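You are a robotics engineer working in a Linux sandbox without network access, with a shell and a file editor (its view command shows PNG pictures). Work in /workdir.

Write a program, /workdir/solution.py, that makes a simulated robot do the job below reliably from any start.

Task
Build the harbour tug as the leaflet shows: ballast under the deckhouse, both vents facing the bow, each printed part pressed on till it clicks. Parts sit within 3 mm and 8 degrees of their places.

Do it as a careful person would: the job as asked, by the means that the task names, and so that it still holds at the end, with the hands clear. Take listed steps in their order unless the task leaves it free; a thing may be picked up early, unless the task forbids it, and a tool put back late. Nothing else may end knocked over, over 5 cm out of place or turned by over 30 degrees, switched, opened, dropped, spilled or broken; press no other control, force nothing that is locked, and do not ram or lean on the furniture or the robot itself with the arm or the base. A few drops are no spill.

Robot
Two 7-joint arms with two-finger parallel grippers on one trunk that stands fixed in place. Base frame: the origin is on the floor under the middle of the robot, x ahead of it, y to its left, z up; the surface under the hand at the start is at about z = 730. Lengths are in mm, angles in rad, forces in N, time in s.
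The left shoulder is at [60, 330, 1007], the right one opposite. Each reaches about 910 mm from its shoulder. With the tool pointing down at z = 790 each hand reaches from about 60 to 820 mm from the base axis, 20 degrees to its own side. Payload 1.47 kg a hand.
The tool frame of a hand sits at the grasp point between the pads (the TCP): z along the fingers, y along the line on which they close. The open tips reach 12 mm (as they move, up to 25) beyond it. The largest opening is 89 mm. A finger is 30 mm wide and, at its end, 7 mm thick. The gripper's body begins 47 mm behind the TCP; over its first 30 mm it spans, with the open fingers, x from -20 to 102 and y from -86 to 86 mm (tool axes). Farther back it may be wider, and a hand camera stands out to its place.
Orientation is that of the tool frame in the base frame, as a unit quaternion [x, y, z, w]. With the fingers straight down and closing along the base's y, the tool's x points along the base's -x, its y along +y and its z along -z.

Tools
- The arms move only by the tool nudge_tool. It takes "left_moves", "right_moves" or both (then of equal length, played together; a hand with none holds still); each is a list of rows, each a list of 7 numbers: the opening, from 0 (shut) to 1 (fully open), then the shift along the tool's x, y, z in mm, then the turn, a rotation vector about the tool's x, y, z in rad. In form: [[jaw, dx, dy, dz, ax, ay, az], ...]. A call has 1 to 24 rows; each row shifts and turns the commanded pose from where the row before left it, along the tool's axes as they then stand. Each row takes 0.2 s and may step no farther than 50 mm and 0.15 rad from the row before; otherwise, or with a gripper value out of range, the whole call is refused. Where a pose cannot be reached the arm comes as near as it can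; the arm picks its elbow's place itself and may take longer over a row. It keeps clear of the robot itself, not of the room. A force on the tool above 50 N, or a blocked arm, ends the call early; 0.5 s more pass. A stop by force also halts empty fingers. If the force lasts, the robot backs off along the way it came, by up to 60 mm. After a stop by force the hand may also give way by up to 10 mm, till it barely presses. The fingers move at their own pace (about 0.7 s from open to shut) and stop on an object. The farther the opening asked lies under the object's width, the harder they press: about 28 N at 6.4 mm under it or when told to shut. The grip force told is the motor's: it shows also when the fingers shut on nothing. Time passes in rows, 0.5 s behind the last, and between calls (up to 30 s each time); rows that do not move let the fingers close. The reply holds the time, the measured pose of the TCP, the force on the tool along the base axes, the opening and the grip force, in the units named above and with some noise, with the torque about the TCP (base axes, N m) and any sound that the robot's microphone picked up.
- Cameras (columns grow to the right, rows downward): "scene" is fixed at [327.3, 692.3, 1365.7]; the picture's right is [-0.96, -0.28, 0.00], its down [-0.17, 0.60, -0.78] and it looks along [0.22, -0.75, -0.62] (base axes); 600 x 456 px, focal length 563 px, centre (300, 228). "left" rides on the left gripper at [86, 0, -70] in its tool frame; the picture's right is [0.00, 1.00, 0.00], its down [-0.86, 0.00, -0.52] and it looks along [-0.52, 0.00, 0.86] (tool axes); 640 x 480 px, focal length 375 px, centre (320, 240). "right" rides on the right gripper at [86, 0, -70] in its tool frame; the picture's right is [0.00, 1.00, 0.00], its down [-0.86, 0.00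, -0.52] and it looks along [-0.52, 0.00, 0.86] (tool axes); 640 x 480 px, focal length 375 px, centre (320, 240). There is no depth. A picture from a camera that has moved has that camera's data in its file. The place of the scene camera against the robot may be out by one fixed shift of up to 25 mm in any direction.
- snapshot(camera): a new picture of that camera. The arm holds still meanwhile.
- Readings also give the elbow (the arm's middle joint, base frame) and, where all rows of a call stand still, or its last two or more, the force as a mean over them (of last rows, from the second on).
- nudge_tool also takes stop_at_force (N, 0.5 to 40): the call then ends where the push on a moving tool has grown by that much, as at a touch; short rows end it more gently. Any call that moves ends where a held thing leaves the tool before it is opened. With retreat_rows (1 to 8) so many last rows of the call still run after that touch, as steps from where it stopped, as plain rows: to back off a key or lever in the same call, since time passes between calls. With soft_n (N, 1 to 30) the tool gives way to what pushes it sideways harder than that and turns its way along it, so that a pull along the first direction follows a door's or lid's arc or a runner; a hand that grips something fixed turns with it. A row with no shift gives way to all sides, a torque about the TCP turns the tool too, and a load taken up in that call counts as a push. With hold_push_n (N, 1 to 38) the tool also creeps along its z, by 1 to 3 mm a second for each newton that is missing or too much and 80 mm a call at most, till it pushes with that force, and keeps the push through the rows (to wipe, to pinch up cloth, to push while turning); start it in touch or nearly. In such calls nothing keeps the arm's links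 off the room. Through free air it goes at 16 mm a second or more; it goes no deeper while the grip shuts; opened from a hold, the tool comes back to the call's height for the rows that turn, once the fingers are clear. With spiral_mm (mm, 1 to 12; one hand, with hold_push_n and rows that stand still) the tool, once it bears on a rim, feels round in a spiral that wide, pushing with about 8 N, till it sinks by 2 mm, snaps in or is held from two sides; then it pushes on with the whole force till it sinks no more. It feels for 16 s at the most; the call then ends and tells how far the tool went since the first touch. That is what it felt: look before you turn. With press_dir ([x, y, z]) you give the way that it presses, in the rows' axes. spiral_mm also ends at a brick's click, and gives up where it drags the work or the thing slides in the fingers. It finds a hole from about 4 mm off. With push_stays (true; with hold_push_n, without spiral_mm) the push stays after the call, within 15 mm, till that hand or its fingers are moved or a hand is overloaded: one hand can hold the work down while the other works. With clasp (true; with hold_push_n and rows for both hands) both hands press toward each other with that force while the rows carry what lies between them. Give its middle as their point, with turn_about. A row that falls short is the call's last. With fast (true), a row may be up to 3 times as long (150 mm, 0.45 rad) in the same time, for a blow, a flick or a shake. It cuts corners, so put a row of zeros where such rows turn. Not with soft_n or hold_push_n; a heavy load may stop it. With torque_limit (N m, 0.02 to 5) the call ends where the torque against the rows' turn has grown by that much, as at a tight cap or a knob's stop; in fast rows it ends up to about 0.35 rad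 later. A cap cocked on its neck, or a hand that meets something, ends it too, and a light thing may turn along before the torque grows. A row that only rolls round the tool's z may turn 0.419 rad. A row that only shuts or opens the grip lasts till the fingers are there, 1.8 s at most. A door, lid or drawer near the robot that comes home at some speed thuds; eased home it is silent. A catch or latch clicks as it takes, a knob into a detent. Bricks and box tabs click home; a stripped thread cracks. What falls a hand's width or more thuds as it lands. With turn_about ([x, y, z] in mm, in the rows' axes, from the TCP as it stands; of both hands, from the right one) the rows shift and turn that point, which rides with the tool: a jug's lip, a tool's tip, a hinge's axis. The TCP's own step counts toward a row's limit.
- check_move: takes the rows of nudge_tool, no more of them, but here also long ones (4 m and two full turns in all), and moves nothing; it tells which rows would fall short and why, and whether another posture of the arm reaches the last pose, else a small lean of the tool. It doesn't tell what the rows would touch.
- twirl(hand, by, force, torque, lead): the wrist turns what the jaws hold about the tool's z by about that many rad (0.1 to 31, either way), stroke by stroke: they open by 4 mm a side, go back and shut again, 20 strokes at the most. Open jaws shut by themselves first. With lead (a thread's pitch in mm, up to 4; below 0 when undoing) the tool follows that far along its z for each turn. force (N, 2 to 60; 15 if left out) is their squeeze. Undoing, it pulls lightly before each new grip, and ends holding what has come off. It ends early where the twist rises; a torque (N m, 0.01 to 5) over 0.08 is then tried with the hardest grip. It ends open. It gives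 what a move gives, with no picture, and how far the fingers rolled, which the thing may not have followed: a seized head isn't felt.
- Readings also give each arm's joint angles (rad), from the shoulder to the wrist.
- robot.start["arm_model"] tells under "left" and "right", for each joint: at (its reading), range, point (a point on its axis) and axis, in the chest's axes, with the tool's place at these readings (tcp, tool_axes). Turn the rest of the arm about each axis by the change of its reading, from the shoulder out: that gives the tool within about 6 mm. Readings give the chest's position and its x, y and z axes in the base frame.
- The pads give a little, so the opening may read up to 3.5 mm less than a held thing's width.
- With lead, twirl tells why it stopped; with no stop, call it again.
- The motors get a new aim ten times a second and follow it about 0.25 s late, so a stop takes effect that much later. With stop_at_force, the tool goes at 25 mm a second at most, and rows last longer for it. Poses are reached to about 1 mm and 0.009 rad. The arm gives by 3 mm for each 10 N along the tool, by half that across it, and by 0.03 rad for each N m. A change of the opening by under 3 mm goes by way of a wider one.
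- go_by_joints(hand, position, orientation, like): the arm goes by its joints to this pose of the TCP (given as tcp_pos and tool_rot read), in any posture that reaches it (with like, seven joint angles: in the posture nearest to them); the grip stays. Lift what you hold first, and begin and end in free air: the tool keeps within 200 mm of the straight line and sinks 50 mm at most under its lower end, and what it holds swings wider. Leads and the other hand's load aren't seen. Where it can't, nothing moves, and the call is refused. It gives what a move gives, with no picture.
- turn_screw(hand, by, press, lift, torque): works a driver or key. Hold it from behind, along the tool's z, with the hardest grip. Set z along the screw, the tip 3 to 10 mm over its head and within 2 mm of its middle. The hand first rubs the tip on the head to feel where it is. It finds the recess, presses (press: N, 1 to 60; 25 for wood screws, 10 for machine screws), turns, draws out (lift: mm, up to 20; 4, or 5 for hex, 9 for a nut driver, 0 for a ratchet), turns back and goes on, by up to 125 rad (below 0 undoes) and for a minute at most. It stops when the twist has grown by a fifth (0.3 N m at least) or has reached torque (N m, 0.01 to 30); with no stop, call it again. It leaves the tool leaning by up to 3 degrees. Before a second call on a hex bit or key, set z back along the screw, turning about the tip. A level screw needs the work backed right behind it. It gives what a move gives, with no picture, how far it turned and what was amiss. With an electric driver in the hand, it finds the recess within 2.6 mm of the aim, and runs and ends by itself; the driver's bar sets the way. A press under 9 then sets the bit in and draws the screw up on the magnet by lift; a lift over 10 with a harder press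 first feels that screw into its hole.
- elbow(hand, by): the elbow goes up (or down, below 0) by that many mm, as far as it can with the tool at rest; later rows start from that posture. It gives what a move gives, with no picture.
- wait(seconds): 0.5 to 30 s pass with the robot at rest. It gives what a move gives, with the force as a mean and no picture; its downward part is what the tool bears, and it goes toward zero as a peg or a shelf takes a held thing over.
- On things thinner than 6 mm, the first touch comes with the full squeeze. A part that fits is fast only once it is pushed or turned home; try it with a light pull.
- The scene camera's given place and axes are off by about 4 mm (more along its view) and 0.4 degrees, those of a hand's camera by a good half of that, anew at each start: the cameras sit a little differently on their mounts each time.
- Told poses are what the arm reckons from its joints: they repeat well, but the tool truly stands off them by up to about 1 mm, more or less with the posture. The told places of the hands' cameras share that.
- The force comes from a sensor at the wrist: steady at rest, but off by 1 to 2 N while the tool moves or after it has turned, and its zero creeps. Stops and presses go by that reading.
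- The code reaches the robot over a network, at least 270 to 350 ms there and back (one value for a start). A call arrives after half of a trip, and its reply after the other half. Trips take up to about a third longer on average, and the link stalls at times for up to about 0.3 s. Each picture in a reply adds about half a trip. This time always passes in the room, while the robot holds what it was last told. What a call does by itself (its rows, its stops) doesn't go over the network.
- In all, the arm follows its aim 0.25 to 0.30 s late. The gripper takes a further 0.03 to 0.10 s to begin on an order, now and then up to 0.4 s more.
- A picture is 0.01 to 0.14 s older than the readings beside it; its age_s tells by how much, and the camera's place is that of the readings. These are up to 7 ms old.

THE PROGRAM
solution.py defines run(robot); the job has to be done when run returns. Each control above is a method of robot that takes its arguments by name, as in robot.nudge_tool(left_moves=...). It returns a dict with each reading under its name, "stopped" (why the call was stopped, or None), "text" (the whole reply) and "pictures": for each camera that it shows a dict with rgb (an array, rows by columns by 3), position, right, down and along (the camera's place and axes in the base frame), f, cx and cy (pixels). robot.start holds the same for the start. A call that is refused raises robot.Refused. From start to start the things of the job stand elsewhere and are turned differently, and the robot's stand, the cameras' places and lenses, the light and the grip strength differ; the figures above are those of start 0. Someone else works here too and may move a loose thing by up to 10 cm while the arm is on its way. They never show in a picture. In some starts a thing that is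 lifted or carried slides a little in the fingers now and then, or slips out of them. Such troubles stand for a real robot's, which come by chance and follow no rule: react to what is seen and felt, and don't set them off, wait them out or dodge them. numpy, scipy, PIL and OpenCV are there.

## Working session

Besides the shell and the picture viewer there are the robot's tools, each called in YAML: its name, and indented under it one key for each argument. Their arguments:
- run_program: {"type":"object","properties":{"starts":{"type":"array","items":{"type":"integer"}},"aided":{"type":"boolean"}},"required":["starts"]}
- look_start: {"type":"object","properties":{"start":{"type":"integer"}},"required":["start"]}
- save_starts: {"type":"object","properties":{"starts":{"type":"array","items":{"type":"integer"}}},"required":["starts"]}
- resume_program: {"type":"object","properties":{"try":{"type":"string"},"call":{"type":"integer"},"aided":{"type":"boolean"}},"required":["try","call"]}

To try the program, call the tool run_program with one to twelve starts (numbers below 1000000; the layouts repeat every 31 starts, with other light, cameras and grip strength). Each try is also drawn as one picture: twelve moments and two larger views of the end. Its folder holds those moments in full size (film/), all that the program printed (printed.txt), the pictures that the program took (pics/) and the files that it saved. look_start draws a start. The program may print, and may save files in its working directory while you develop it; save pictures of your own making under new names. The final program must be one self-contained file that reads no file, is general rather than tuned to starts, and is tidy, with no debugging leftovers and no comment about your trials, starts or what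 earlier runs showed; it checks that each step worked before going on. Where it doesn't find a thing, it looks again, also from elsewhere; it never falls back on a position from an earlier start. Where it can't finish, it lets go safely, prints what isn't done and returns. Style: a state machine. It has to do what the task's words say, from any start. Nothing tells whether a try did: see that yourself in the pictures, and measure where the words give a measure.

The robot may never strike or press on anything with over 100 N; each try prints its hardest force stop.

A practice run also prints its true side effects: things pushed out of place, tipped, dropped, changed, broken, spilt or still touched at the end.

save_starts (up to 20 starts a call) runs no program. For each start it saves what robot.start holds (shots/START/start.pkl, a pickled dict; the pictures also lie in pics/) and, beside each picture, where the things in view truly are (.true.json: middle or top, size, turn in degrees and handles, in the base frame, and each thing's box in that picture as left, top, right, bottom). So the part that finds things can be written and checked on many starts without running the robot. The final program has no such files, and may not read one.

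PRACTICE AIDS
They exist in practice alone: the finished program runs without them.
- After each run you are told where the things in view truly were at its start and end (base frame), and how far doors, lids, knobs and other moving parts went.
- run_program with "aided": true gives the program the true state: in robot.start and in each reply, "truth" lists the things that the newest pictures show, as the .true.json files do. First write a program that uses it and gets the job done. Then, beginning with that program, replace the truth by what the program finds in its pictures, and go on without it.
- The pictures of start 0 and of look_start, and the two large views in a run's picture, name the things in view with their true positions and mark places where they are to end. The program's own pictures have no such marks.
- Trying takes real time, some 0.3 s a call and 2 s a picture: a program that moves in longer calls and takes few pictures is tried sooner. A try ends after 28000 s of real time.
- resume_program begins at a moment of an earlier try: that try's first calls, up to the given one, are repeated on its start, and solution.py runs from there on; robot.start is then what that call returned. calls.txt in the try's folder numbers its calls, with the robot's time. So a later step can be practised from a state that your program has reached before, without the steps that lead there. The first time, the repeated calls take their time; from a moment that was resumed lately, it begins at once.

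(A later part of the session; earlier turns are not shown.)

```bash
cd /workdir; cat src/g_planning.py src/h_bench.py
```

```text
# ----------------------------------------------------------------------------
# Planning: what is in the way, how to hold a part, where to take it, by which route
# ----------------------------------------------------------------------------

PICK_SLACK, RELEASE_SLACK = 10, 4       # how much wider than the part the fingers open
BERTH = 14                              # the room kept round the hand on its way
MOST_LEAN = 0.65                        # of the hand as it mounts a part
RELAY_COST = 4.0


class Terrain:
    """The height of all that stands on the bench, in plan, in cells of 1 mm."""

    FOREIGN_HEIGHT = 75

    def __init__(self, things, foreign):
        self.foreign = foreign.repeat(CELL, 0).repeat(CELL, 1)
        self.heights = np.full(self.foreign.shape, TABLE, np.float32)
        bodies = [apply(T, solid.corners) for shape, T in things for solid in shape.solids]
        for corners in sorted(bodies, key=lambda corners: corners[:, 2].max()):
            outline = cv2.convexHull(np.int32(8 * (corners[:, :2] - CORNER)[:, ::-1]))
            cv2.fillConvexPoly(self.heights, outline, corners[:, 2].max(), shift=3)
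        self.grown = {}

    def lift(self, poses, points, berth, wary=False):
        """How far each pose must rise till the points clear all that lies within berth of them in plan."""
        if (berth, wary) not in self.grown:
            heights = np.maximum(self.heights, np.float32(self.foreign * wary * (TABLE + self.FOREIGN_HEIGHT)))
            disc = cv2.getStructuringElement(cv2.MORPH_ELLIPSE, (2 * berth + 1,) * 2)
            self.grown[berth, wary] = cv2.dilate(heights, disc)
        points = np.float32(np.c_[points, np.ones(len(points))].T)
        lifts = [np.zeros(0)]
        for first in range(0, len(poses), 200):
            some = np.float32(shifted(np.eye(4), [*-CORNER, 0]) @ poses[first:first + 200])
            x, y, z = (some[:, axis] @ points for axis in range(3))
            ground = cv2.remap(self.grown[berth, wary], y, x, cv2.INTER_NEAREST, borderMode=cv2.BORDER_REPLICATE)
            lifts.append((ground - z).max(1))
        return np.concatenate(lifts)

    def free_spots(self, radius, near, count=6):
        """Open places in front of the robot for a thing of that radius, the handiest first."""
        room = cv2.distanceTransform(np.uint8((self.heights <= TABLE) & ~self.foreign), cv2.DIST_L2, 5)
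        spots = np.array(list(itertools.product(range(340, 680, 10), range(-360, 370, 10))))
        room = room[tuple(np.int32(spots - CORNER).T)] - radius
        merit = (np.minimum(room, 70) - 0.12 * np.abs(spots[:, 1]) - 0.1 * np.abs(spots[:, 0] - 450)
                 - 0.05 * np.linalg.norm(spots - near[:2], axis=1))
        chosen = []
        for spot in spots[room > 15][np.argsort(-merit[room > 15])]:
            if len(chosen) < count and all(np.linalg.norm(spot - other) > 90 for other in chosen):
                chosen.append(spot)
        return [np.r_[spot, 0.0] for spot in chosen]


@functools.cache
def grasps_on(kind):
    """The sound ways to hold a kind: tool poses in its frame, widths, and how poor each hold is."""
    grasps = []
    for grip, lean, flip in itertools.product(kind.grips, np.arange(30) * np.pi / 15, SIDES[:1 + kind.folds % 2]):
        shut, level = np.eye(3)[grip.axis], np.eye(3)[1 - grip.axis]
        inward = -np.cos(lean) * UP - np.sin(lean) * level
        face = pose(grip.middle * shut + np.mean(grip.heights) * UP,
                    np.c_[np.cross(flip * shut, inward), flip * shut, inward])
        spots = itertools.product(np.linspace(-grip.across, grip.across, 41), np.linspace(*grip.heights, 21))
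        spots = apply(inverse(face), np.array(list(spots)) @ [level, UP])[:, ::2]
        fingers = Shape(finger_solids(grip.width)).corners
        for aside in np.linspace(-1, 1, 5) * (0.5 * spots[:, 0].max() + 6):
            strip = spots[np.abs(spots[:, 0] - aside) < 13]
            first, last = strip[:, 1].min(), strip[:, 1].max()
            for depth in np.linspace(first + 4, min(last + 1, first + 28), 7):
                tool = face @ pose((aside, 0, depth - fingertip(grip.width)))
                held = strip[strip[:, 1] < depth - 0.5]
                if (apply(tool, fingers)[:, 2].min() > grip.floor + 1
                        and apply(inverse(tool), kind.shape.corners)[:, 2].min() > -42):
                    extent = np.sqrt(12) * held.std(0) + 0.1
                    cost = 5 / extent[1] + 8 / np.hypot(*extent) + np.sum(held.mean(0) ** 2) / 400 + abs(aside) / 60
                    grasps.append((tool, grip.width, cost))
    return tuple(map(np.array, zip(*grasps)))


@dataclass
class Move:
    """One arm takes a part with one grasp, to its place on the tug or to a place on the bench."""
    arm: Arm
    grasp: np.ndarray       # the tool in the part's frame
    width: float
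    to: np.ndarray          # the part's pose in the hull's frame if it mounts, else in the base frame
    mounts: bool
    cost: float


class Planner:
    def __init__(self, arms):
        self.arms = arms
        self.shunned = []       # tool poses at which something went wrong

    def tool_costs(self, terrain, tools, width, slack):
        """For each arm, how awkward each tool pose is; infinite where it is blocked or out of reach."""
        tips, hand = gripper_points(width, slack)
        live = np.flatnonzero((tools[:, 2, 2] < -0.45) & (np.abs(tools[:, 2, 1]) < 0.6))
        live = live[terrain.lift(tools[live], tips[::25], 1) < -1.5]
        live = live[terrain.lift(tools[live], hand, 5) < -3]
        tight = terrain.lift(tools[live], tips, 1)
        live, tight = live[tight < -1.5], tight[tight < -1.5]
        costs = np.full((len(self.arms), len(tools)), np.inf, np.float32)
        if not len(live):
            return costs
        tools = tools[live]
        roomy = terrain.lift(tools, np.vstack([tips[::2], hand[::3]]), 4, wary=True)
        cost = (2 * np.arccos(np.minimum(-tools[:, 2, 2], 1)) + 3 * np.abs(tools[:, 2, 1])
                + 0.3 * np.maximum(tight + 3, 0) + (roomy > -1) * (0.6 + roomy / 30))
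        for failed in self.shunned:
            cost += 3 * ((np.linalg.norm(tools[:, :3, 3] - failed[:3, 3], axis=1) < 40)
                         & (np.linalg.norm(tools[:, :3, :3] - failed[:3, :3], axis=(1, 2)) < 0.45))
        cells = np.round(tools[:, :3, 1:] * (10, 10, 0.04)).reshape(len(tools), -1)
        _, distinct, same = np.unique(cells, axis=0, return_index=True, return_inverse=True)
        raised = pose(UP * 50) @ tools[distinct]
        for index, arm in enumerate(self.arms):
            costs[index, live] = cost + arm.kinematics.strain(raised)[same.ravel()]
        return costs

    def grasp_costs(self, terrain, kind, places, slack):
        """The costs [place, arm, grasp] of holding the kind at the places, and its best turn for each."""
        grasps, widths, _ = grasps_on(kind)
        costs = np.zeros((len(self.arms), len(places), kind.folds, len(grasps)), np.float32)
        for width, (index, place) in itertools.product(set(widths), enumerate(places)):
            tools = place @ kind.turns[:, None] @ grasps[widths == width]
            found = self.tool_costs(terrain, tools.reshape(-1, 4, 4), width, slack)
            costs[:, index][..., widths == width] = found.reshape(len(self.arms), kind.folds, -1)
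        return costs.min(2).swapaxes(0, 1), costs.argmin(2).swapaxes(0, 1)

    def next_move(self, terrain, part, hull, step):
        """The first move of the cheapest way to the part's place; only what stands upright goes there directly."""
        kind = part.kind
        grasps, widths, poor = grasps_on(kind)
        (pick,), (pick_turn,) = self.grasp_costs(terrain, kind, [part.pose], PICK_SLACK)
        (mount,), (mount_turn,) = self.grasp_costs(terrain, kind, [hull @ step.place], RELEASE_SLACK)
        mount[:, grasps[:, 2, 2] > -np.cos(MOST_LEAN)] = np.inf
        direct = np.where(part.standing, mount, np.inf)
        places, turns, ways = [step.place], [mount_turn], direct[None]
        for ups in (UPRIGHT, kind.stances):
            if (pick + poor + ways).min() < 2 * RELAY_COST or np.isinf(pick.min() + mount.min()):
                break
            rests = self.rests(terrain, kind, part.pose, ups)
            put, put_turns = self.grasp_costs(terrain, kind, rests, PICK_SLACK)
            last = np.array([np.where(T[2, 2] > 0.99, mount, np.inf) for T in rests])
            relays = np.full_like(put, np.inf)
            for _ in range(3):
                onward = (put + poor + np.minimum(last, relays.min(0))).min((1, 2), keepdims=True)
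                relays = put + RELAY_COST + onward
            places, turns, ways = [step.place, *rests], [mount_turn, *put_turns], np.vstack([direct[None], relays])
            if np.isfinite((pick + ways).min()):
                break
        total = pick + poor + ways
        way, arm, grasp = np.unravel_index(total.argmin(), total.shape)
        if np.isinf(total.min()):
            return None
        picked, placed = kind.turns[pick_turn[arm, grasp]], kind.turns[turns[way][arm, grasp]]
        return Move(self.arms[arm], picked @ grasps[grasp], widths[grasp],
                    places[way] @ placed @ inverse(picked), way == 0, total.min())

    def onward_move(self, terrain, move, held, hull, step):
        """With the part in the hand: the move to its step's place if there is one, else to the bench."""
        kind = held.kind
        options = [([step.place], hull)] if step else []
        options += [(self.rests(terrain, kind, held.pose, ups), np.eye(4)) for ups in (UPRIGHT, kind.stances)]
        for places, frame in options:
            places = (np.reshape(places, (-1, 1, 4, 4)) @ kind.turns).reshape(-1, 4, 4)
            best = self.best_of(terrain, pose(UP * 2) @ frame @ places @ move.grasp, move.width, RELEASE_SLACK, move.arm)
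            if best:
                return Move(move.arm, move.grasp, move.width, places[best[1]], frame is hull, 0.0)
        return None

    @staticmethod
    def rests(terrain, kind, near, ups):
        """Poses in which the kind may be put down on the bench."""
        spots = terrain.free_spots(kind.shape.radius, near[:3, 3], 6 if len(ups) == 1 else 3)
        return [shifted(T, spot - apply(T, kind.shape.middle) * (1, 1, 0))
                for spot in spots for T in attitudes(kind, ups)]

    def best_of(self, terrain, tools, width, slack, arm=None, extra=0.0):
        """The cheapest arm and the index of its tool pose; None if there is none."""
        costs = self.tool_costs(terrain, np.asarray(tools), width, slack) + extra
        costs[[arm not in (None, other) for other in self.arms]] = np.inf
        side, index = np.unravel_index(costs.argmin(), costs.shape)
        return (self.arms[side], index) if np.isfinite(costs.min()) else None


def route(terrain, arm, goal, points, margin):
    """Tool poses from over the arm's to over the goal, on a low way that keeps the points clear by the margin."""
    start = arm.tool
    first, last = arm.kinematics.solve([start, goal])[0]
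    first[6] += 2 * np.pi * np.round((arm.joints[6] - first[6]) / (2 * np.pi))
    swing = last - first
    routes = []
    for bulge in itertools.product((0, -50, -110, 50), (0, -90, 90)):
        count = 2 + int(max((distance(start, goal) + 2 * np.hypot(*bulge)) / 30, np.abs(swing).max() / 0.12))
        share = np.linspace(0, 1, count)[:, None]
        path = arm.kinematics.forward(first + share * swing)[0]
        path[0], path[-1] = start, goal
        path[:, :2, 3] = start[:2, 3] + share * (goal - start)[:2, 3] + 4 * share * (1 - share) * bulge
        path[:, 2, 3] = min(start[2, 3], goal[2, 3])
        needed = path[:, 2, 3] + np.maximum(terrain.lift(path, points, BERTH, wary=True) + margin, 0)
        needed[[0, -1]] = np.maximum(needed[[0, -1]], (start[2, 3], goal[2, 3]))
        strides = np.r_[0, np.linalg.norm(np.diff(path[:, :2, 3], axis=0), axis=1)]
        apart = np.abs(np.cumsum(strides) - np.cumsum(strides)[:, None])
        path[:, 2, 3] = (needed - np.maximum(apart - 30, 0)).max(1)
        blocked = np.isinf(arm.kinematics.strain(path))
        routes.append((strides @ (path[:, 2, 3] - TABLE + 1000 * blocked), path))
    return min(routes, key=lambda entry: entry[0])[1]


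# ----------------------------------------------------------------------------
# What is known of the bench
# ----------------------------------------------------------------------------

def levelled(T):
    return pose((*T[:2, 3], TABLE), UP * np.arctan2(T[1, 0], T[0, 0]))


@dataclass(eq=False)
class Part:
    kind: Kind
    pose: np.ndarray = None     # where it was last known to be
    lost: bool = True

    @property
    def middle(self):
        return apply(self.pose, self.kind.marked.middle)

    @property
    def standing(self):
        return self.pose[2, 2] > 0.99 and abs(self.pose[2, 3] - TABLE) < 5

    def put(self, T):
        """Note where it is; what is nearly on the table rests on it."""
        if self.kind is BALLAST and T[2, 2] < -0.5:     # the block is the same either way up
            T = spun(T, apply(T, BALLAST.shape.middle), np.pi * T[:3, 0])
        self.pose, self.lost = T, False
        over = apply(T, self.kind.shape.corners)[:, 2].min() - TABLE
        if self.standing:
            self.pose = levelled(T)
        elif over < 3:
            self.pose = shifted(T, -UP * over)


class Bench:
    """The hull, the steps mounted on it, and the loose things round it."""

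    BOLDEST_FIRST = (LEAFLET, DECKHOUSE, BALLAST, ROOF, RAFT, WHEELHOUSE, WINCH, WINDLASS, BOLLARD, FUNNEL, VENT, MAST)

    def __init__(self, shoulders):
        self.hull = Part(HULL)
        kinds = sorted([LEAFLET, *[step.kind for step in STEPS]], key=self.BOLDEST_FIRST.index)
        self.parts = [self.hull, *map(Part, kinds)]
        self.mounted = []
        self.foreign = np.zeros(CELLS.shape[:2], bool)
        self.beyond_reach = np.all([np.linalg.norm(CELLS - at[:2], axis=2) > 900 for at in shoulders], axis=0)

    def seat(self, step):
        return self.hull.pose @ step.place

    def things(self, *without):
        """The (shape, pose) of all that is known, but for those parts and steps."""
        things = [(part.kind.shape, part.pose) for part in self.parts if part.pose is not None and part not in without]
        if self.hull not in without:
            things += [(step.kind.shape, self.seat(step)) for step in self.mounted if step not in without]
        return things

    def terrain(self, *without):
        return Terrain(self.things(*without), self.foreign)

    def tug(self, outlined):
        return hull_solids(outlined) + [solid for step in self.mounted for solid in step.solids]

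    def find(self, part, pictures, tries, lying=False, askew=False):
        """The best fit for a part anywhere in the pictures: upright on the table, or else lying or askew."""
        kind = Kind("tug", self.tug(True), HULL.marks, 1) if part is self.hull else part.kind
        others = self.things(part, *[other for other in self.parts if other.lost])
        barred = self.foreign | (CELLS[..., 0] < 650 if kind is LEAFLET else self.beyond_reach)
        ground = cv2.morphologyEx(Terrain(others, self.foreign).heights, cv2.MORPH_OPEN, np.ones((17, 17)))
        ground = np.minimum(ground[::CELL, ::CELL], TABLE + 100)
        best = detect(kind, pictures, others, np.full_like(ground, TABLE), barred, UPRIGHT, tries)
        for wanted, ups, enough in ((lying, kind.stances, CERTAIN), (askew, ASKEW, SURE)):
            if wanted and kind.grips and best.score < enough:
                found = detect(kind, pictures, others, ground, barred, ups, tries)
                best = found if found.score > best.score + 0.03 else best
        return best

    def refit(self, part, pictures, any_turn=False):
        """Fit a part anew near where it should be, and note the pose if it is a likely one."""
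        kind, others = part.kind, self.things(part)
        reach, spread = ((8, 8, 0, 0, 0, 0.26), STANDING) if part.standing else ((6, 6, 0, 0, 0, 0.26), RESTING)
        found = settle(kind.shape, [part.pose], pictures, reach, spread, others=others)
        turns = [part.pose @ pose(turn=UP * k * np.pi / 6) for k in range(1, 12 // kind.folds)]
        if any_turn and turns:
            turned_round = settle(kind.shape, turns, pictures, reach, spread, others=others)
            found = turned_round if turned_round.score > found.score + 0.03 else found
        if found.score > LIKELY:
            part.put(kind.nearest(found.pose, part.pose))
        return found

    def refit_hull(self, picture, reach):
        """Fit the hull anew by its pegs and what is mounted on it; False if it is not within reach."""
        shape, others = Shape(self.tug(False)), self.things(self.hull)
        T = self.hull.pose
        if reach:
            T = search(shape, [T], [picture], (reach, reach, 0, 0, 0, 0.03), 1.2, others=others)[0]
        found = fit(shape, T, [picture], (3, 3, 1.5, 0.006, 0.006, 0.03), others=others, expected=levelled(T),
                    searches=(6, 5, 4, 3, 2, 1.5, 1.5))
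        if found.score > SURE:
            self.hull.pose = found.pose
        return found.score > SURE

    def offset(self, part, step):
        """How far a part is from a step's place: aside, in height and in angle."""
        seat = self.seat(step)
        T = part.kind.nearest(part.pose, seat)
        return np.linalg.norm((T - seat)[:2, 3]), (T - seat)[2, 3], angle(T, seat)
```

```bash
cd /workdir; cat src/d_fit.py src/c_edges.py
```

```text
@dataclass
class Fit:
    pose: np.ndarray
    score: float        # the share of the visible outline that lies on edges
    seen: float         # how much outline there was to go by

    def __gt__(self, other):
        return self.score > other.score


def fit(shape, T, pictures, spread, axes=np.eye(3), others=(), expected=None, searches=(4, 3, 2, 1.5, 1.5)):
    """Move the shape from T till its outline lies on the pictures' edges.

    spread tells how far it may shift and turn (about its middle) from the expected pose, along the given axes."""
    expected = T if expected is None else expected
    both = np.kron(np.eye(2), axes)
    stiffness = both @ np.diag(1 / np.square(spread)) @ both.T
    for count, search in enumerate(searches):
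        if count % 2 == 0:
            traces = [Trace(p, shape, T, [*p.hand, *others]) for p in pictures]
        middle = apply(T, shape.middle)
        H = stiffness.copy()
        b = -stiffness @ np.r_[middle - apply(expected, shape.middle), turn_of(T[:3, :3] @ expected[:3, :3].T)]
        found = 0.0
        for trace in traces:
            points, gain, miss, weight = trace.measure(T, search)
            found += np.sum(weight / (1 + (miss / 0.8) ** 4))
            weight = weight / (1 + (miss / (0.3 * search)) ** 2) ** 2 / 0.7 ** 2
            J = np.c_[gain, np.cross(points - middle, gain)]
            H += J.T @ (J * weight[:, None])
            b += J.T @ (weight * miss)
        step = np.linalg.solve(H, b)
        T = shifted(spun(T, middle, step[3:]), step[:3])
    seen = sum(trace.trust.sum() for trace in traces)
    return Fit(T, found / max(seen, 1.0), seen)


def search(shape, guesses, pictures, reach, step, axes=np.eye(3), others=()):
    """Try each guess on a grid of shifts and turns as far as reach. Gives each one's best pose, the best first."""
    counts = np.round(np.divide(reach, np.repeat([step, step / shape.radius], 3))).astype(int)
    grid = np.array(list(itertools.product(*[
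        np.arange(-count, count + 1) * far / max(count, 1) for far, count in zip(reach, counts)])))
    turns = Rotation.from_rotvec(grid[:, 3:] @ axes.T).as_matrix()
    results = []
    for T in guesses:
        middle = apply(T, shape.middle)
        poses = np.tile(T, (len(grid), 1, 1))
        poses[:, :3, :3] = turns @ T[:3, :3]
        poses[:, :3, 3] = middle + grid[:, :3] @ axes.T + turns @ (T[:3, 3] - middle)
        traces = [Trace(p, shape, T, [*p.hand, *others]) for p in pictures]
        evidence = sum(t.support(poses, 0.6 * step) for t in traces) / (10 + sum(t.trust.sum() for t in traces))
        results.append((evidence.max(), poses[evidence.argmax()]))
    return [T for _, T in sorted(results, key=lambda result: -result[0])]


def colour_match(shape, T, picture, others):
    """How well the picture shows the shape's paints where they should be."""
    corners = picture.project(apply(T, shape.corners)).clip(0, picture.image.shape[1::-1])
    pixels = np.stack(np.meshgrid(*np.linspace(corners.min(0), corners.max(0), 30).T), -1).reshape(-1, 2)
    _, paint, owner = picture.cast([(shape, T), *picture.hand, *others], pixels)
    own = (owner == 0) & picture.inside(pixels)
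    if not own.any():
        return 0.0
    match = likeness(picture.sample(pixels[None, own])[0], paint[own])
    return float(np.average(match, weights=np.bincount(paint[own])[paint[own]] ** -0.5))


def judge(shape, T, pictures, others):
    """A pose's score by edges and colours, with some slack for each picture's own errors."""
    score = seen = 0.0
    for picture in pictures:
        slack = distance(picture.camera, T) / 100
        near = search(shape, [T], [picture], (slack, slack, 0, 0, 0, 0), slack / 3, others=others)[0]
        own = fit(shape, near, [picture], (slack, slack, slack, 0.005, 0.005, 0.01), others=others, searches=(3, 1.5))
        score += own.seen * own.score * colour_match(shape, own.pose, picture, others)
        seen += own.seen
    return Fit(T, score / (seen + 10), seen)


def settle(shape, guesses, pictures, reach, spread, axes=np.eye(3), others=(), keep=3):
    """The best pose near any of the guesses: searched coarsely, searched finely, fitted and judged."""
    coarse, fine = max(shape.radius / 12, 1.5), max(shape.radius / 50, 0.8)
    within = np.minimum(reach, np.repeat([coarse, coarse / shape.radius], 3))
    poses = search(shape, guesses, pictures, reach, coarse, axes, others)[:2 * keep]
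    poses = search(shape, poses, pictures, np.minimum(reach, 3 * within), coarse, axes, others)
    poses = search(shape, poses, pictures, within, fine, axes, others)[:keep]
    poses = [fit(shape, T, pictures, spread, axes, others).pose for T in poses]
    return max(judge(shape, T, pictures, others) for T in poses)


def mount_error(pictures, gap):
    """How the hand camera truly sits, against its told place, from the outline of the fingers."""
    fingers = Shape(finger_solids(gap))
    for picture in pictures:
        picture.camera, picture.hand = np.eye(4), []
    told = inverse(CAMERA_MOUNT)
    T = search(fingers, [told], pictures, (4.5, 4.5, 8, 0, 0, 0), 0.7)[0]
    T = fit(fingers, T, pictures, (2, 2, 4, 0.004, 0.004, 0.004), expected=told).pose
    return told @ inverse(T)


# ----------------------------------------------------------------------------
# Finding things on the bench
# ----------------------------------------------------------------------------

CORNER, CELL = np.array([100.0, -750.0]), 2
CELLS = CORNER + CELL * np.indices((500, 750)).transpose(1, 2, 0)       # the bench in plan
STANDING = (3, 3, 0.7, 0.003, 0.003, 0.15)      # spreads of a fit
RESTING = (3, 3, 0.7, 0.05, 0.05, 0.15)
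LYING = (3, 3, 3, 0.15, 0.15, 0.15)
CERTAIN, SURE, FAIR, LIKELY, FAINT = 0.62, 0.45, 0.3, 0.22, 0.12        # scores of a fit
UPRIGHT = UP[None]                              # the directions in a part's frame that may point up
ASKEW = unit(np.array([v for v in itertools.product((-1.0, 0, 1), repeat=3) if any(v)]))


def plan_view(picture, values, heights):
    """A map over the picture, laid onto the cells at those heights; and where the picture covers them."""
    pixels = picture.project(np.dstack([CELLS, np.broadcast_to(heights, CELLS.shape[:2])])).astype(np.float32)
    covered = picture.inside(pixels)
    return cv2.remap(values.astype(np.float32), pixels, None, cv2.INTER_LINEAR) * covered, covered


def foreign_ground(pictures):
    """The cells that are not of our bench: beyond its edges, on a neighbour's mat, or never seen."""
    plain = np.zeros(CELLS.shape[:2], bool)
    for picture in pictures:
        grey = likeness(cv2.GaussianBlur(picture.image, (0, 0), 1.5), PAINT_NAMES.index("ground"))
        plain |= plan_view(picture, grey * (picture.image.mean(2) > 0.35), TABLE)[0] > 0.5
    regions = cv2.connectedComponents(cv2.erode(plain.astype(np.uint8), np.ones((3, 3))))[1]
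    bench = regions == 1 + np.bincount(regions.ravel())[1:].argmax()
    return cv2.morphologyEx((~bench).astype(np.uint8), cv2.MORPH_OPEN, np.ones((75, 75))) > 0


def tell_tale(kind, picture, others):
    """How much each pixel looks like the kind's marks, unless a known thing explains that."""
    def marked(colours):
        return np.max([likeness(colours, PAINT_NAMES.index(mark)) for mark in kind.marks], axis=0)

    image = cv2.GaussianBlur(picture.image, (0, 0), 0.8)
    marks = np.maximum(marked(image) - likeness(image, PAINT_NAMES.index("ground")), 0)
    lit = 3 * np.argwhere(marks[::3, ::3] > 0.1)
    paint = picture.cast([*picture.hand, *others], lit[:, ::-1])[1]
    alike = (marked(PAINT_RGB) > 0.15) | np.isin(PAINT_NAMES, ("hand", "print"))
    explained = np.zeros(marks.shape, np.uint8)
    explained[tuple(lit[alike[paint] & (paint >= 0)].T)] = 1
    return marks * (cv2.dilate(explained, np.ones((11, 11))) == 0)


def sightings(kind, pictures, others, heights, barred):
    """Places at the cells' heights where the kind's marks gather, the strongest first."""
    views = [plan_view(picture, tell_tale(kind, picture, others), heights) for picture in pictures]
    glow = sum(view for view, _ in views) / np.maximum(sum(covered for _, covered in views), 1)
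    glow = cv2.GaussianBlur(glow * ~barred, (0, 0), 0.35 * kind.marked.radius / CELL)
    peaks = (glow == cv2.dilate(glow, np.ones((9, 9)))) & (glow > 0.01)
    return np.c_[CELLS[peaks], heights[peaks]][np.argsort(-glow[peaks])]


def best_views(at, radius, pictures, others):
    """Up to three pictures that show most of the room round a place; by one camera, as they share its errors."""
    points = at + 0.7 * radius * np.array([(x, y, 0) for x in (-1, 0, 1) for y in (-1, 0, 1)])

    def share(picture):
        pixels = picture.project(points)
        hidden = picture.cast([*picture.hand, *others], pixels)[0] < np.linalg.norm(points - picture.eye, axis=1) - 20
        return np.mean(picture.inside(pixels) & ~hidden)

    shares = {p: share(p) for p in pictures}
    views = sorted((p for p in pictures if shares[p] > 0.3), key=shares.get, reverse=True)
    side = max(("left", "right"), key=lambda side: sum(shares[p] ** 2 for p in views if p.side == side))
    return [p for p in views if p.side == side][:3]


def attitudes(kind, ups):
    """Distinct poses on the table at the origin, each with one of the part's directions ups pointing up."""
    poses = []
    for up, yaw in itertools.product(ups, np.arange(12) * np.pi / 6):
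        T = pose(turn=UP * yaw) @ pose(turn=Rotation.align_vectors([UP], [up])[0].as_matrix())
        if all(angle(T @ S, other) > 0.3 for other in poses for S in kind.turns):
            poses.append(shifted(T, UP * (TABLE - apply(T, kind.shape.corners)[:, 2].min())))
    return poses


def detect(kind, pictures, others, ground, barred, ups, tries):
    """The best fit for the kind where its marks are seen, resting on the ground (a height for each cell)."""
    poses = attitudes(kind, ups)
    middles = [apply(T, kind.marked.middle) for T in poses]
    height = np.mean(middles, 0)[2]
    far = 0.3 * kind.marked.radius + 6
    reach, spread = ((far, far, 0, 0, 0, 0.26), STANDING) if len(ups) == 1 else ((far, far, 4, 0, 0, 0.26), LYING)
    best = Fit(None, 0.0, 0.0)
    for at in sightings(kind, pictures, others, ground + height - TABLE, barred)[:tries]:
        views = best_views(at, kind.marked.radius, pictures, others)
        if views and best.score < SURE:
            guesses = [shifted(T, at - (*middle[:2], height)) for T, middle in zip(poses, middles)]
            best = max(best, settle(kind.shape, guesses, views, reach, spread, others=others))
    return best


# ----------------------------------------------------------------------------
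# Pictures, and fitting a shape's outline to the edges in them
# ----------------------------------------------------------------------------

PAINT_RGB = np.array(list(PAINTS.values()))
PAINT_LIGHT = PAINT_RGB.mean(1)
PAINT_TINT = PAINT_RGB - PAINT_LIGHT[:, None]


def likeness(colours, paint):
    """How much the colours look like the paint (an index, or one for each), from 0 to 1."""
    light = colours.mean(-1) + 0.01
    tint = (colours - light[..., None] + 0.01) / light[..., None]
    wanted = (PAINT_TINT / PAINT_LIGHT[:, None]).astype(np.float32)[paint]
    strength = np.linalg.norm(wanted, axis=-1) + 1e-6
    share = np.clip(np.sum(tint * wanted, -1) / strength ** 2, 0.7, 1.15)
    miss = np.linalg.norm(tint - share[..., None] * wanted, axis=-1) / (0.03 + 0.13 * strength + 0.006 / light)
    return np.exp(-0.5 * miss ** 2 - 0.5 * (np.log(light / PAINT_LIGHT[paint]) / 0.8) ** 4)


def colour_cast(images):
    """The camera's tint, taken from the near-grey pixels that fill most of its pictures."""
    pixels = np.vstack([rgb[2::4, 2::4].reshape(-1, 3) for rgb in images]).astype(float)
    light = pixels.mean(1)
    usable = (light > 60) & (pixels.max(1) < 245)
    tints = pixels[usable] / light[usable, None]
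    cast = np.ones(3)
    for width in (0.25, 0.12, 0.06, 0.04):
        cast = np.median(tints[np.linalg.norm(tints - cast, axis=1) < width], axis=0)
    return cast


class Picture:
    """A white-balanced picture with its camera's pose (x right, y down, z along the view)."""

    def __init__(self, shot, side, cast, mount_error=np.eye(4)):
        axes = np.array([shot["right"], shot["down"], shot["along"]], float).T
        told = pose(shot["position"], Rotation.from_matrix(axes).as_matrix())
        self.side, self.camera, self.tool = side, told @ mount_error, told @ inverse(CAMERA_MOUNT)
        self.focal = shot["f"]
        self.centre = np.array([shot["cx"], shot["cy"]]) - 0.5
        image = shot["rgb"].astype(np.float32) / np.float32(cast)
        self.image = cv2.GaussianBlur(image / np.percentile(image.mean(2), 90), (0, 0), 0.6).astype(np.float32)
        self.hand = []          # the (shape, pose) of the fingers

    @property
    def eye(self):
        return self.camera[:3, 3]

    def project(self, points):
        local = (points - self.eye) @ self.camera[:3, :3]
        return self.centre + self.focal * local[..., :2] / np.maximum(local[..., 2:], 1.0)

    def rays(self, pixels):
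        flat = (pixels - self.centre) / self.focal
        return unit(np.concatenate([flat, np.ones_like(flat[..., :1])], -1)) @ self.camera[:3, :3].T

    def inside(self, pixels, margin=2):
        size = np.array(self.image.shape[1::-1])
        return np.all((pixels > margin) & (pixels < size - 1 - margin), axis=-1)

    def sample(self, pixels):
        return cv2.remap(self.image, pixels.astype(np.float32), None, cv2.INTER_LINEAR,
                         borderMode=cv2.BORDER_REPLICATE)

    def cast(self, things, pixels):
        """Range, paint and index of the (shape, pose) that each pixel should show."""
        rays = self.rays(pixels)
        reach = np.full(len(rays), np.inf)
        paint, owner = np.full(len(rays), -1), np.full(len(rays), -1)
        for index, (shape, T) in enumerate(things):
            its_reach, its_paint = shape.cast(apply(inverse(T), self.eye), rays @ T[:3, :3])
            nearer = its_reach < reach
            reach[nearer], paint[nearer], owner[nearer] = its_reach[nearer], its_paint[nearer], index
        return reach, paint, owner


class Trace:
    """Visible points on a shape's outline in one picture, with the contrast expected at each."""

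    def __init__(self, picture, shape, T, others=()):
        self.picture = picture
        eye = apply(inverse(T), picture.eye)
        self.scale = np.linalg.norm(eye - shape.middle) / picture.focal
        edges, along = shape.outline(eye, max(3 * self.scale, shape.radius / 60))
        start, end = shape.corners[edges[:, 0]], shape.corners[edges[:, 1]]
        points, tangents = start + (end - start) * along[:, None], unit(end - start)
        pixels, across = self.locate(apply(T, points), tangents @ T[:3, :3].T)
        keep = picture.inside(pixels, 4)
        things = [(shape, T), *others]
        far = np.linalg.norm(points - eye, axis=1)
        keep[keep] = picture.cast(things, pixels[keep])[0] > far[keep] - 0.3
        pixels, across, far = pixels[keep], across[keep], far[keep]
        sides = [picture.cast(things, pixels + side * across)[1] for side in (-0.9, 0.9)]
        clear = np.ones(len(far), bool)
        for side in (-3, 3):
            clear &= picture.cast(others, pixels + side * across)[0] > far - 1.5
        keep[keep] = clear
        self.edges, self.along = edges[keep], along[keep]
        self.points, self.tangents, self.across = points[keep], tangents[keep], across[clear]
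        self.expect(sides[0][clear], sides[1][clear])

    def expect(self, before, after):
        """Look for a change of tint where there is one, since shadows have none; else of lightness."""
        tint = PAINT_TINT[after] - PAINT_TINT[before]
        ratio = np.log(PAINT_LIGHT[after] / PAINT_LIGHT[before])
        tinted = np.linalg.norm(tint, axis=1) > 0.11
        stark = np.abs(ratio) > 0.45
        grey = np.where(ratio < 0, -0.3, 0.3) * (stark | ~tinted)
        self.contrast = unit(tint) * tinted[:, None] + grey[:, None]
        self.signed = tinted | stark
        self.trust = np.where(self.signed, 1.0, np.where(before == after, 0.15, 0.4))

    def locate(self, points, tangents):
        pixels = self.picture.project(points)
        along = unit(self.picture.project(points + 0.1 * tangents) - pixels)
        return pixels, along[:, ::-1] * (1, -1)

    def support(self, poses, slack):
        """For many nearby poses, the summed evidence for the outline within slack mm (trust.sum() at best)."""
        if not len(self.points):
            return np.zeros(len(poses))
        stride = 1 + len(self.points) // 150
        points, across, contrast, signed, trust = (
            a[::stride] for a in (self.points, self.across, self.contrast, self.signed, self.trust))
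        pixels = self.picture.project(points @ poses[:, :3, :3].transpose(0, 2, 1) + poses[:, None, :3, 3])
        aside = across * max(1.3, slack / self.scale)
        step = self.picture.sample(pixels + aside) - self.picture.sample(pixels - aside)
        slope = np.einsum("knc,nc->kn", step, contrast)
        slope = np.where(signed, slope, np.abs(slope))
        return (slope / (np.abs(slope) + 0.04)) @ trust * stride

    def measure(self, T, search):
        """Per point: its place, pixels per mm of its motion, its miss in pixels, and a weight."""
        picture = self.picture
        points = apply(T, self.points)
        if not len(points):
            return points, points, np.zeros(0), np.zeros(0)
        pixels, across = self.locate(points, self.tangents @ T[:3, :3].T)
        steps = np.arange(-search - 1.5, search + 1.6, 0.5)
        strips = pixels[:, None] + steps[None, :, None] * across[:, None]
        beside = across[:, None, ::-1] * (1, -1)
        colours = sum(picture.sample(strips + k * beside) for k in (-1, 0, 1)) / 3
        profile = np.einsum("nsc,nc->ns", colours, self.contrast)
        slope = profile[:, 2:] - profile[:, :-2]
        slope = np.where(self.signed[:, None], slope, np.abs(slope))
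        left, mid, right, steps = slope[:, :-2], slope[:, 1:-1], slope[:, 2:], steps[2:-2]
        peaks = np.where((mid >= left) & (mid > right) & (mid > 0), mid, 0)
        best = np.argmax(np.sqrt(peaks) * np.exp(-(steps / search) ** 2), axis=1)
        left, mid, right, strength = (a[np.arange(len(best)), best] for a in (left, mid, right, peaks))
        miss = steps[best] + 0.25 * (left - right) / np.minimum(left - 2 * mid + right, -1e-6) * (strength > 0)
        weight = self.trust * strength ** 2 / (strength ** 2 + 0.015 ** 2)
        local = (points - picture.eye) @ picture.camera[:3, :3]
        gain = np.c_[across, -np.sum(across * local[:, :2], 1) / local[:, 2]] * picture.focal / local[:, 2:]
        return points, gain @ picture.camera[:3, :3].T, miss, weight
```

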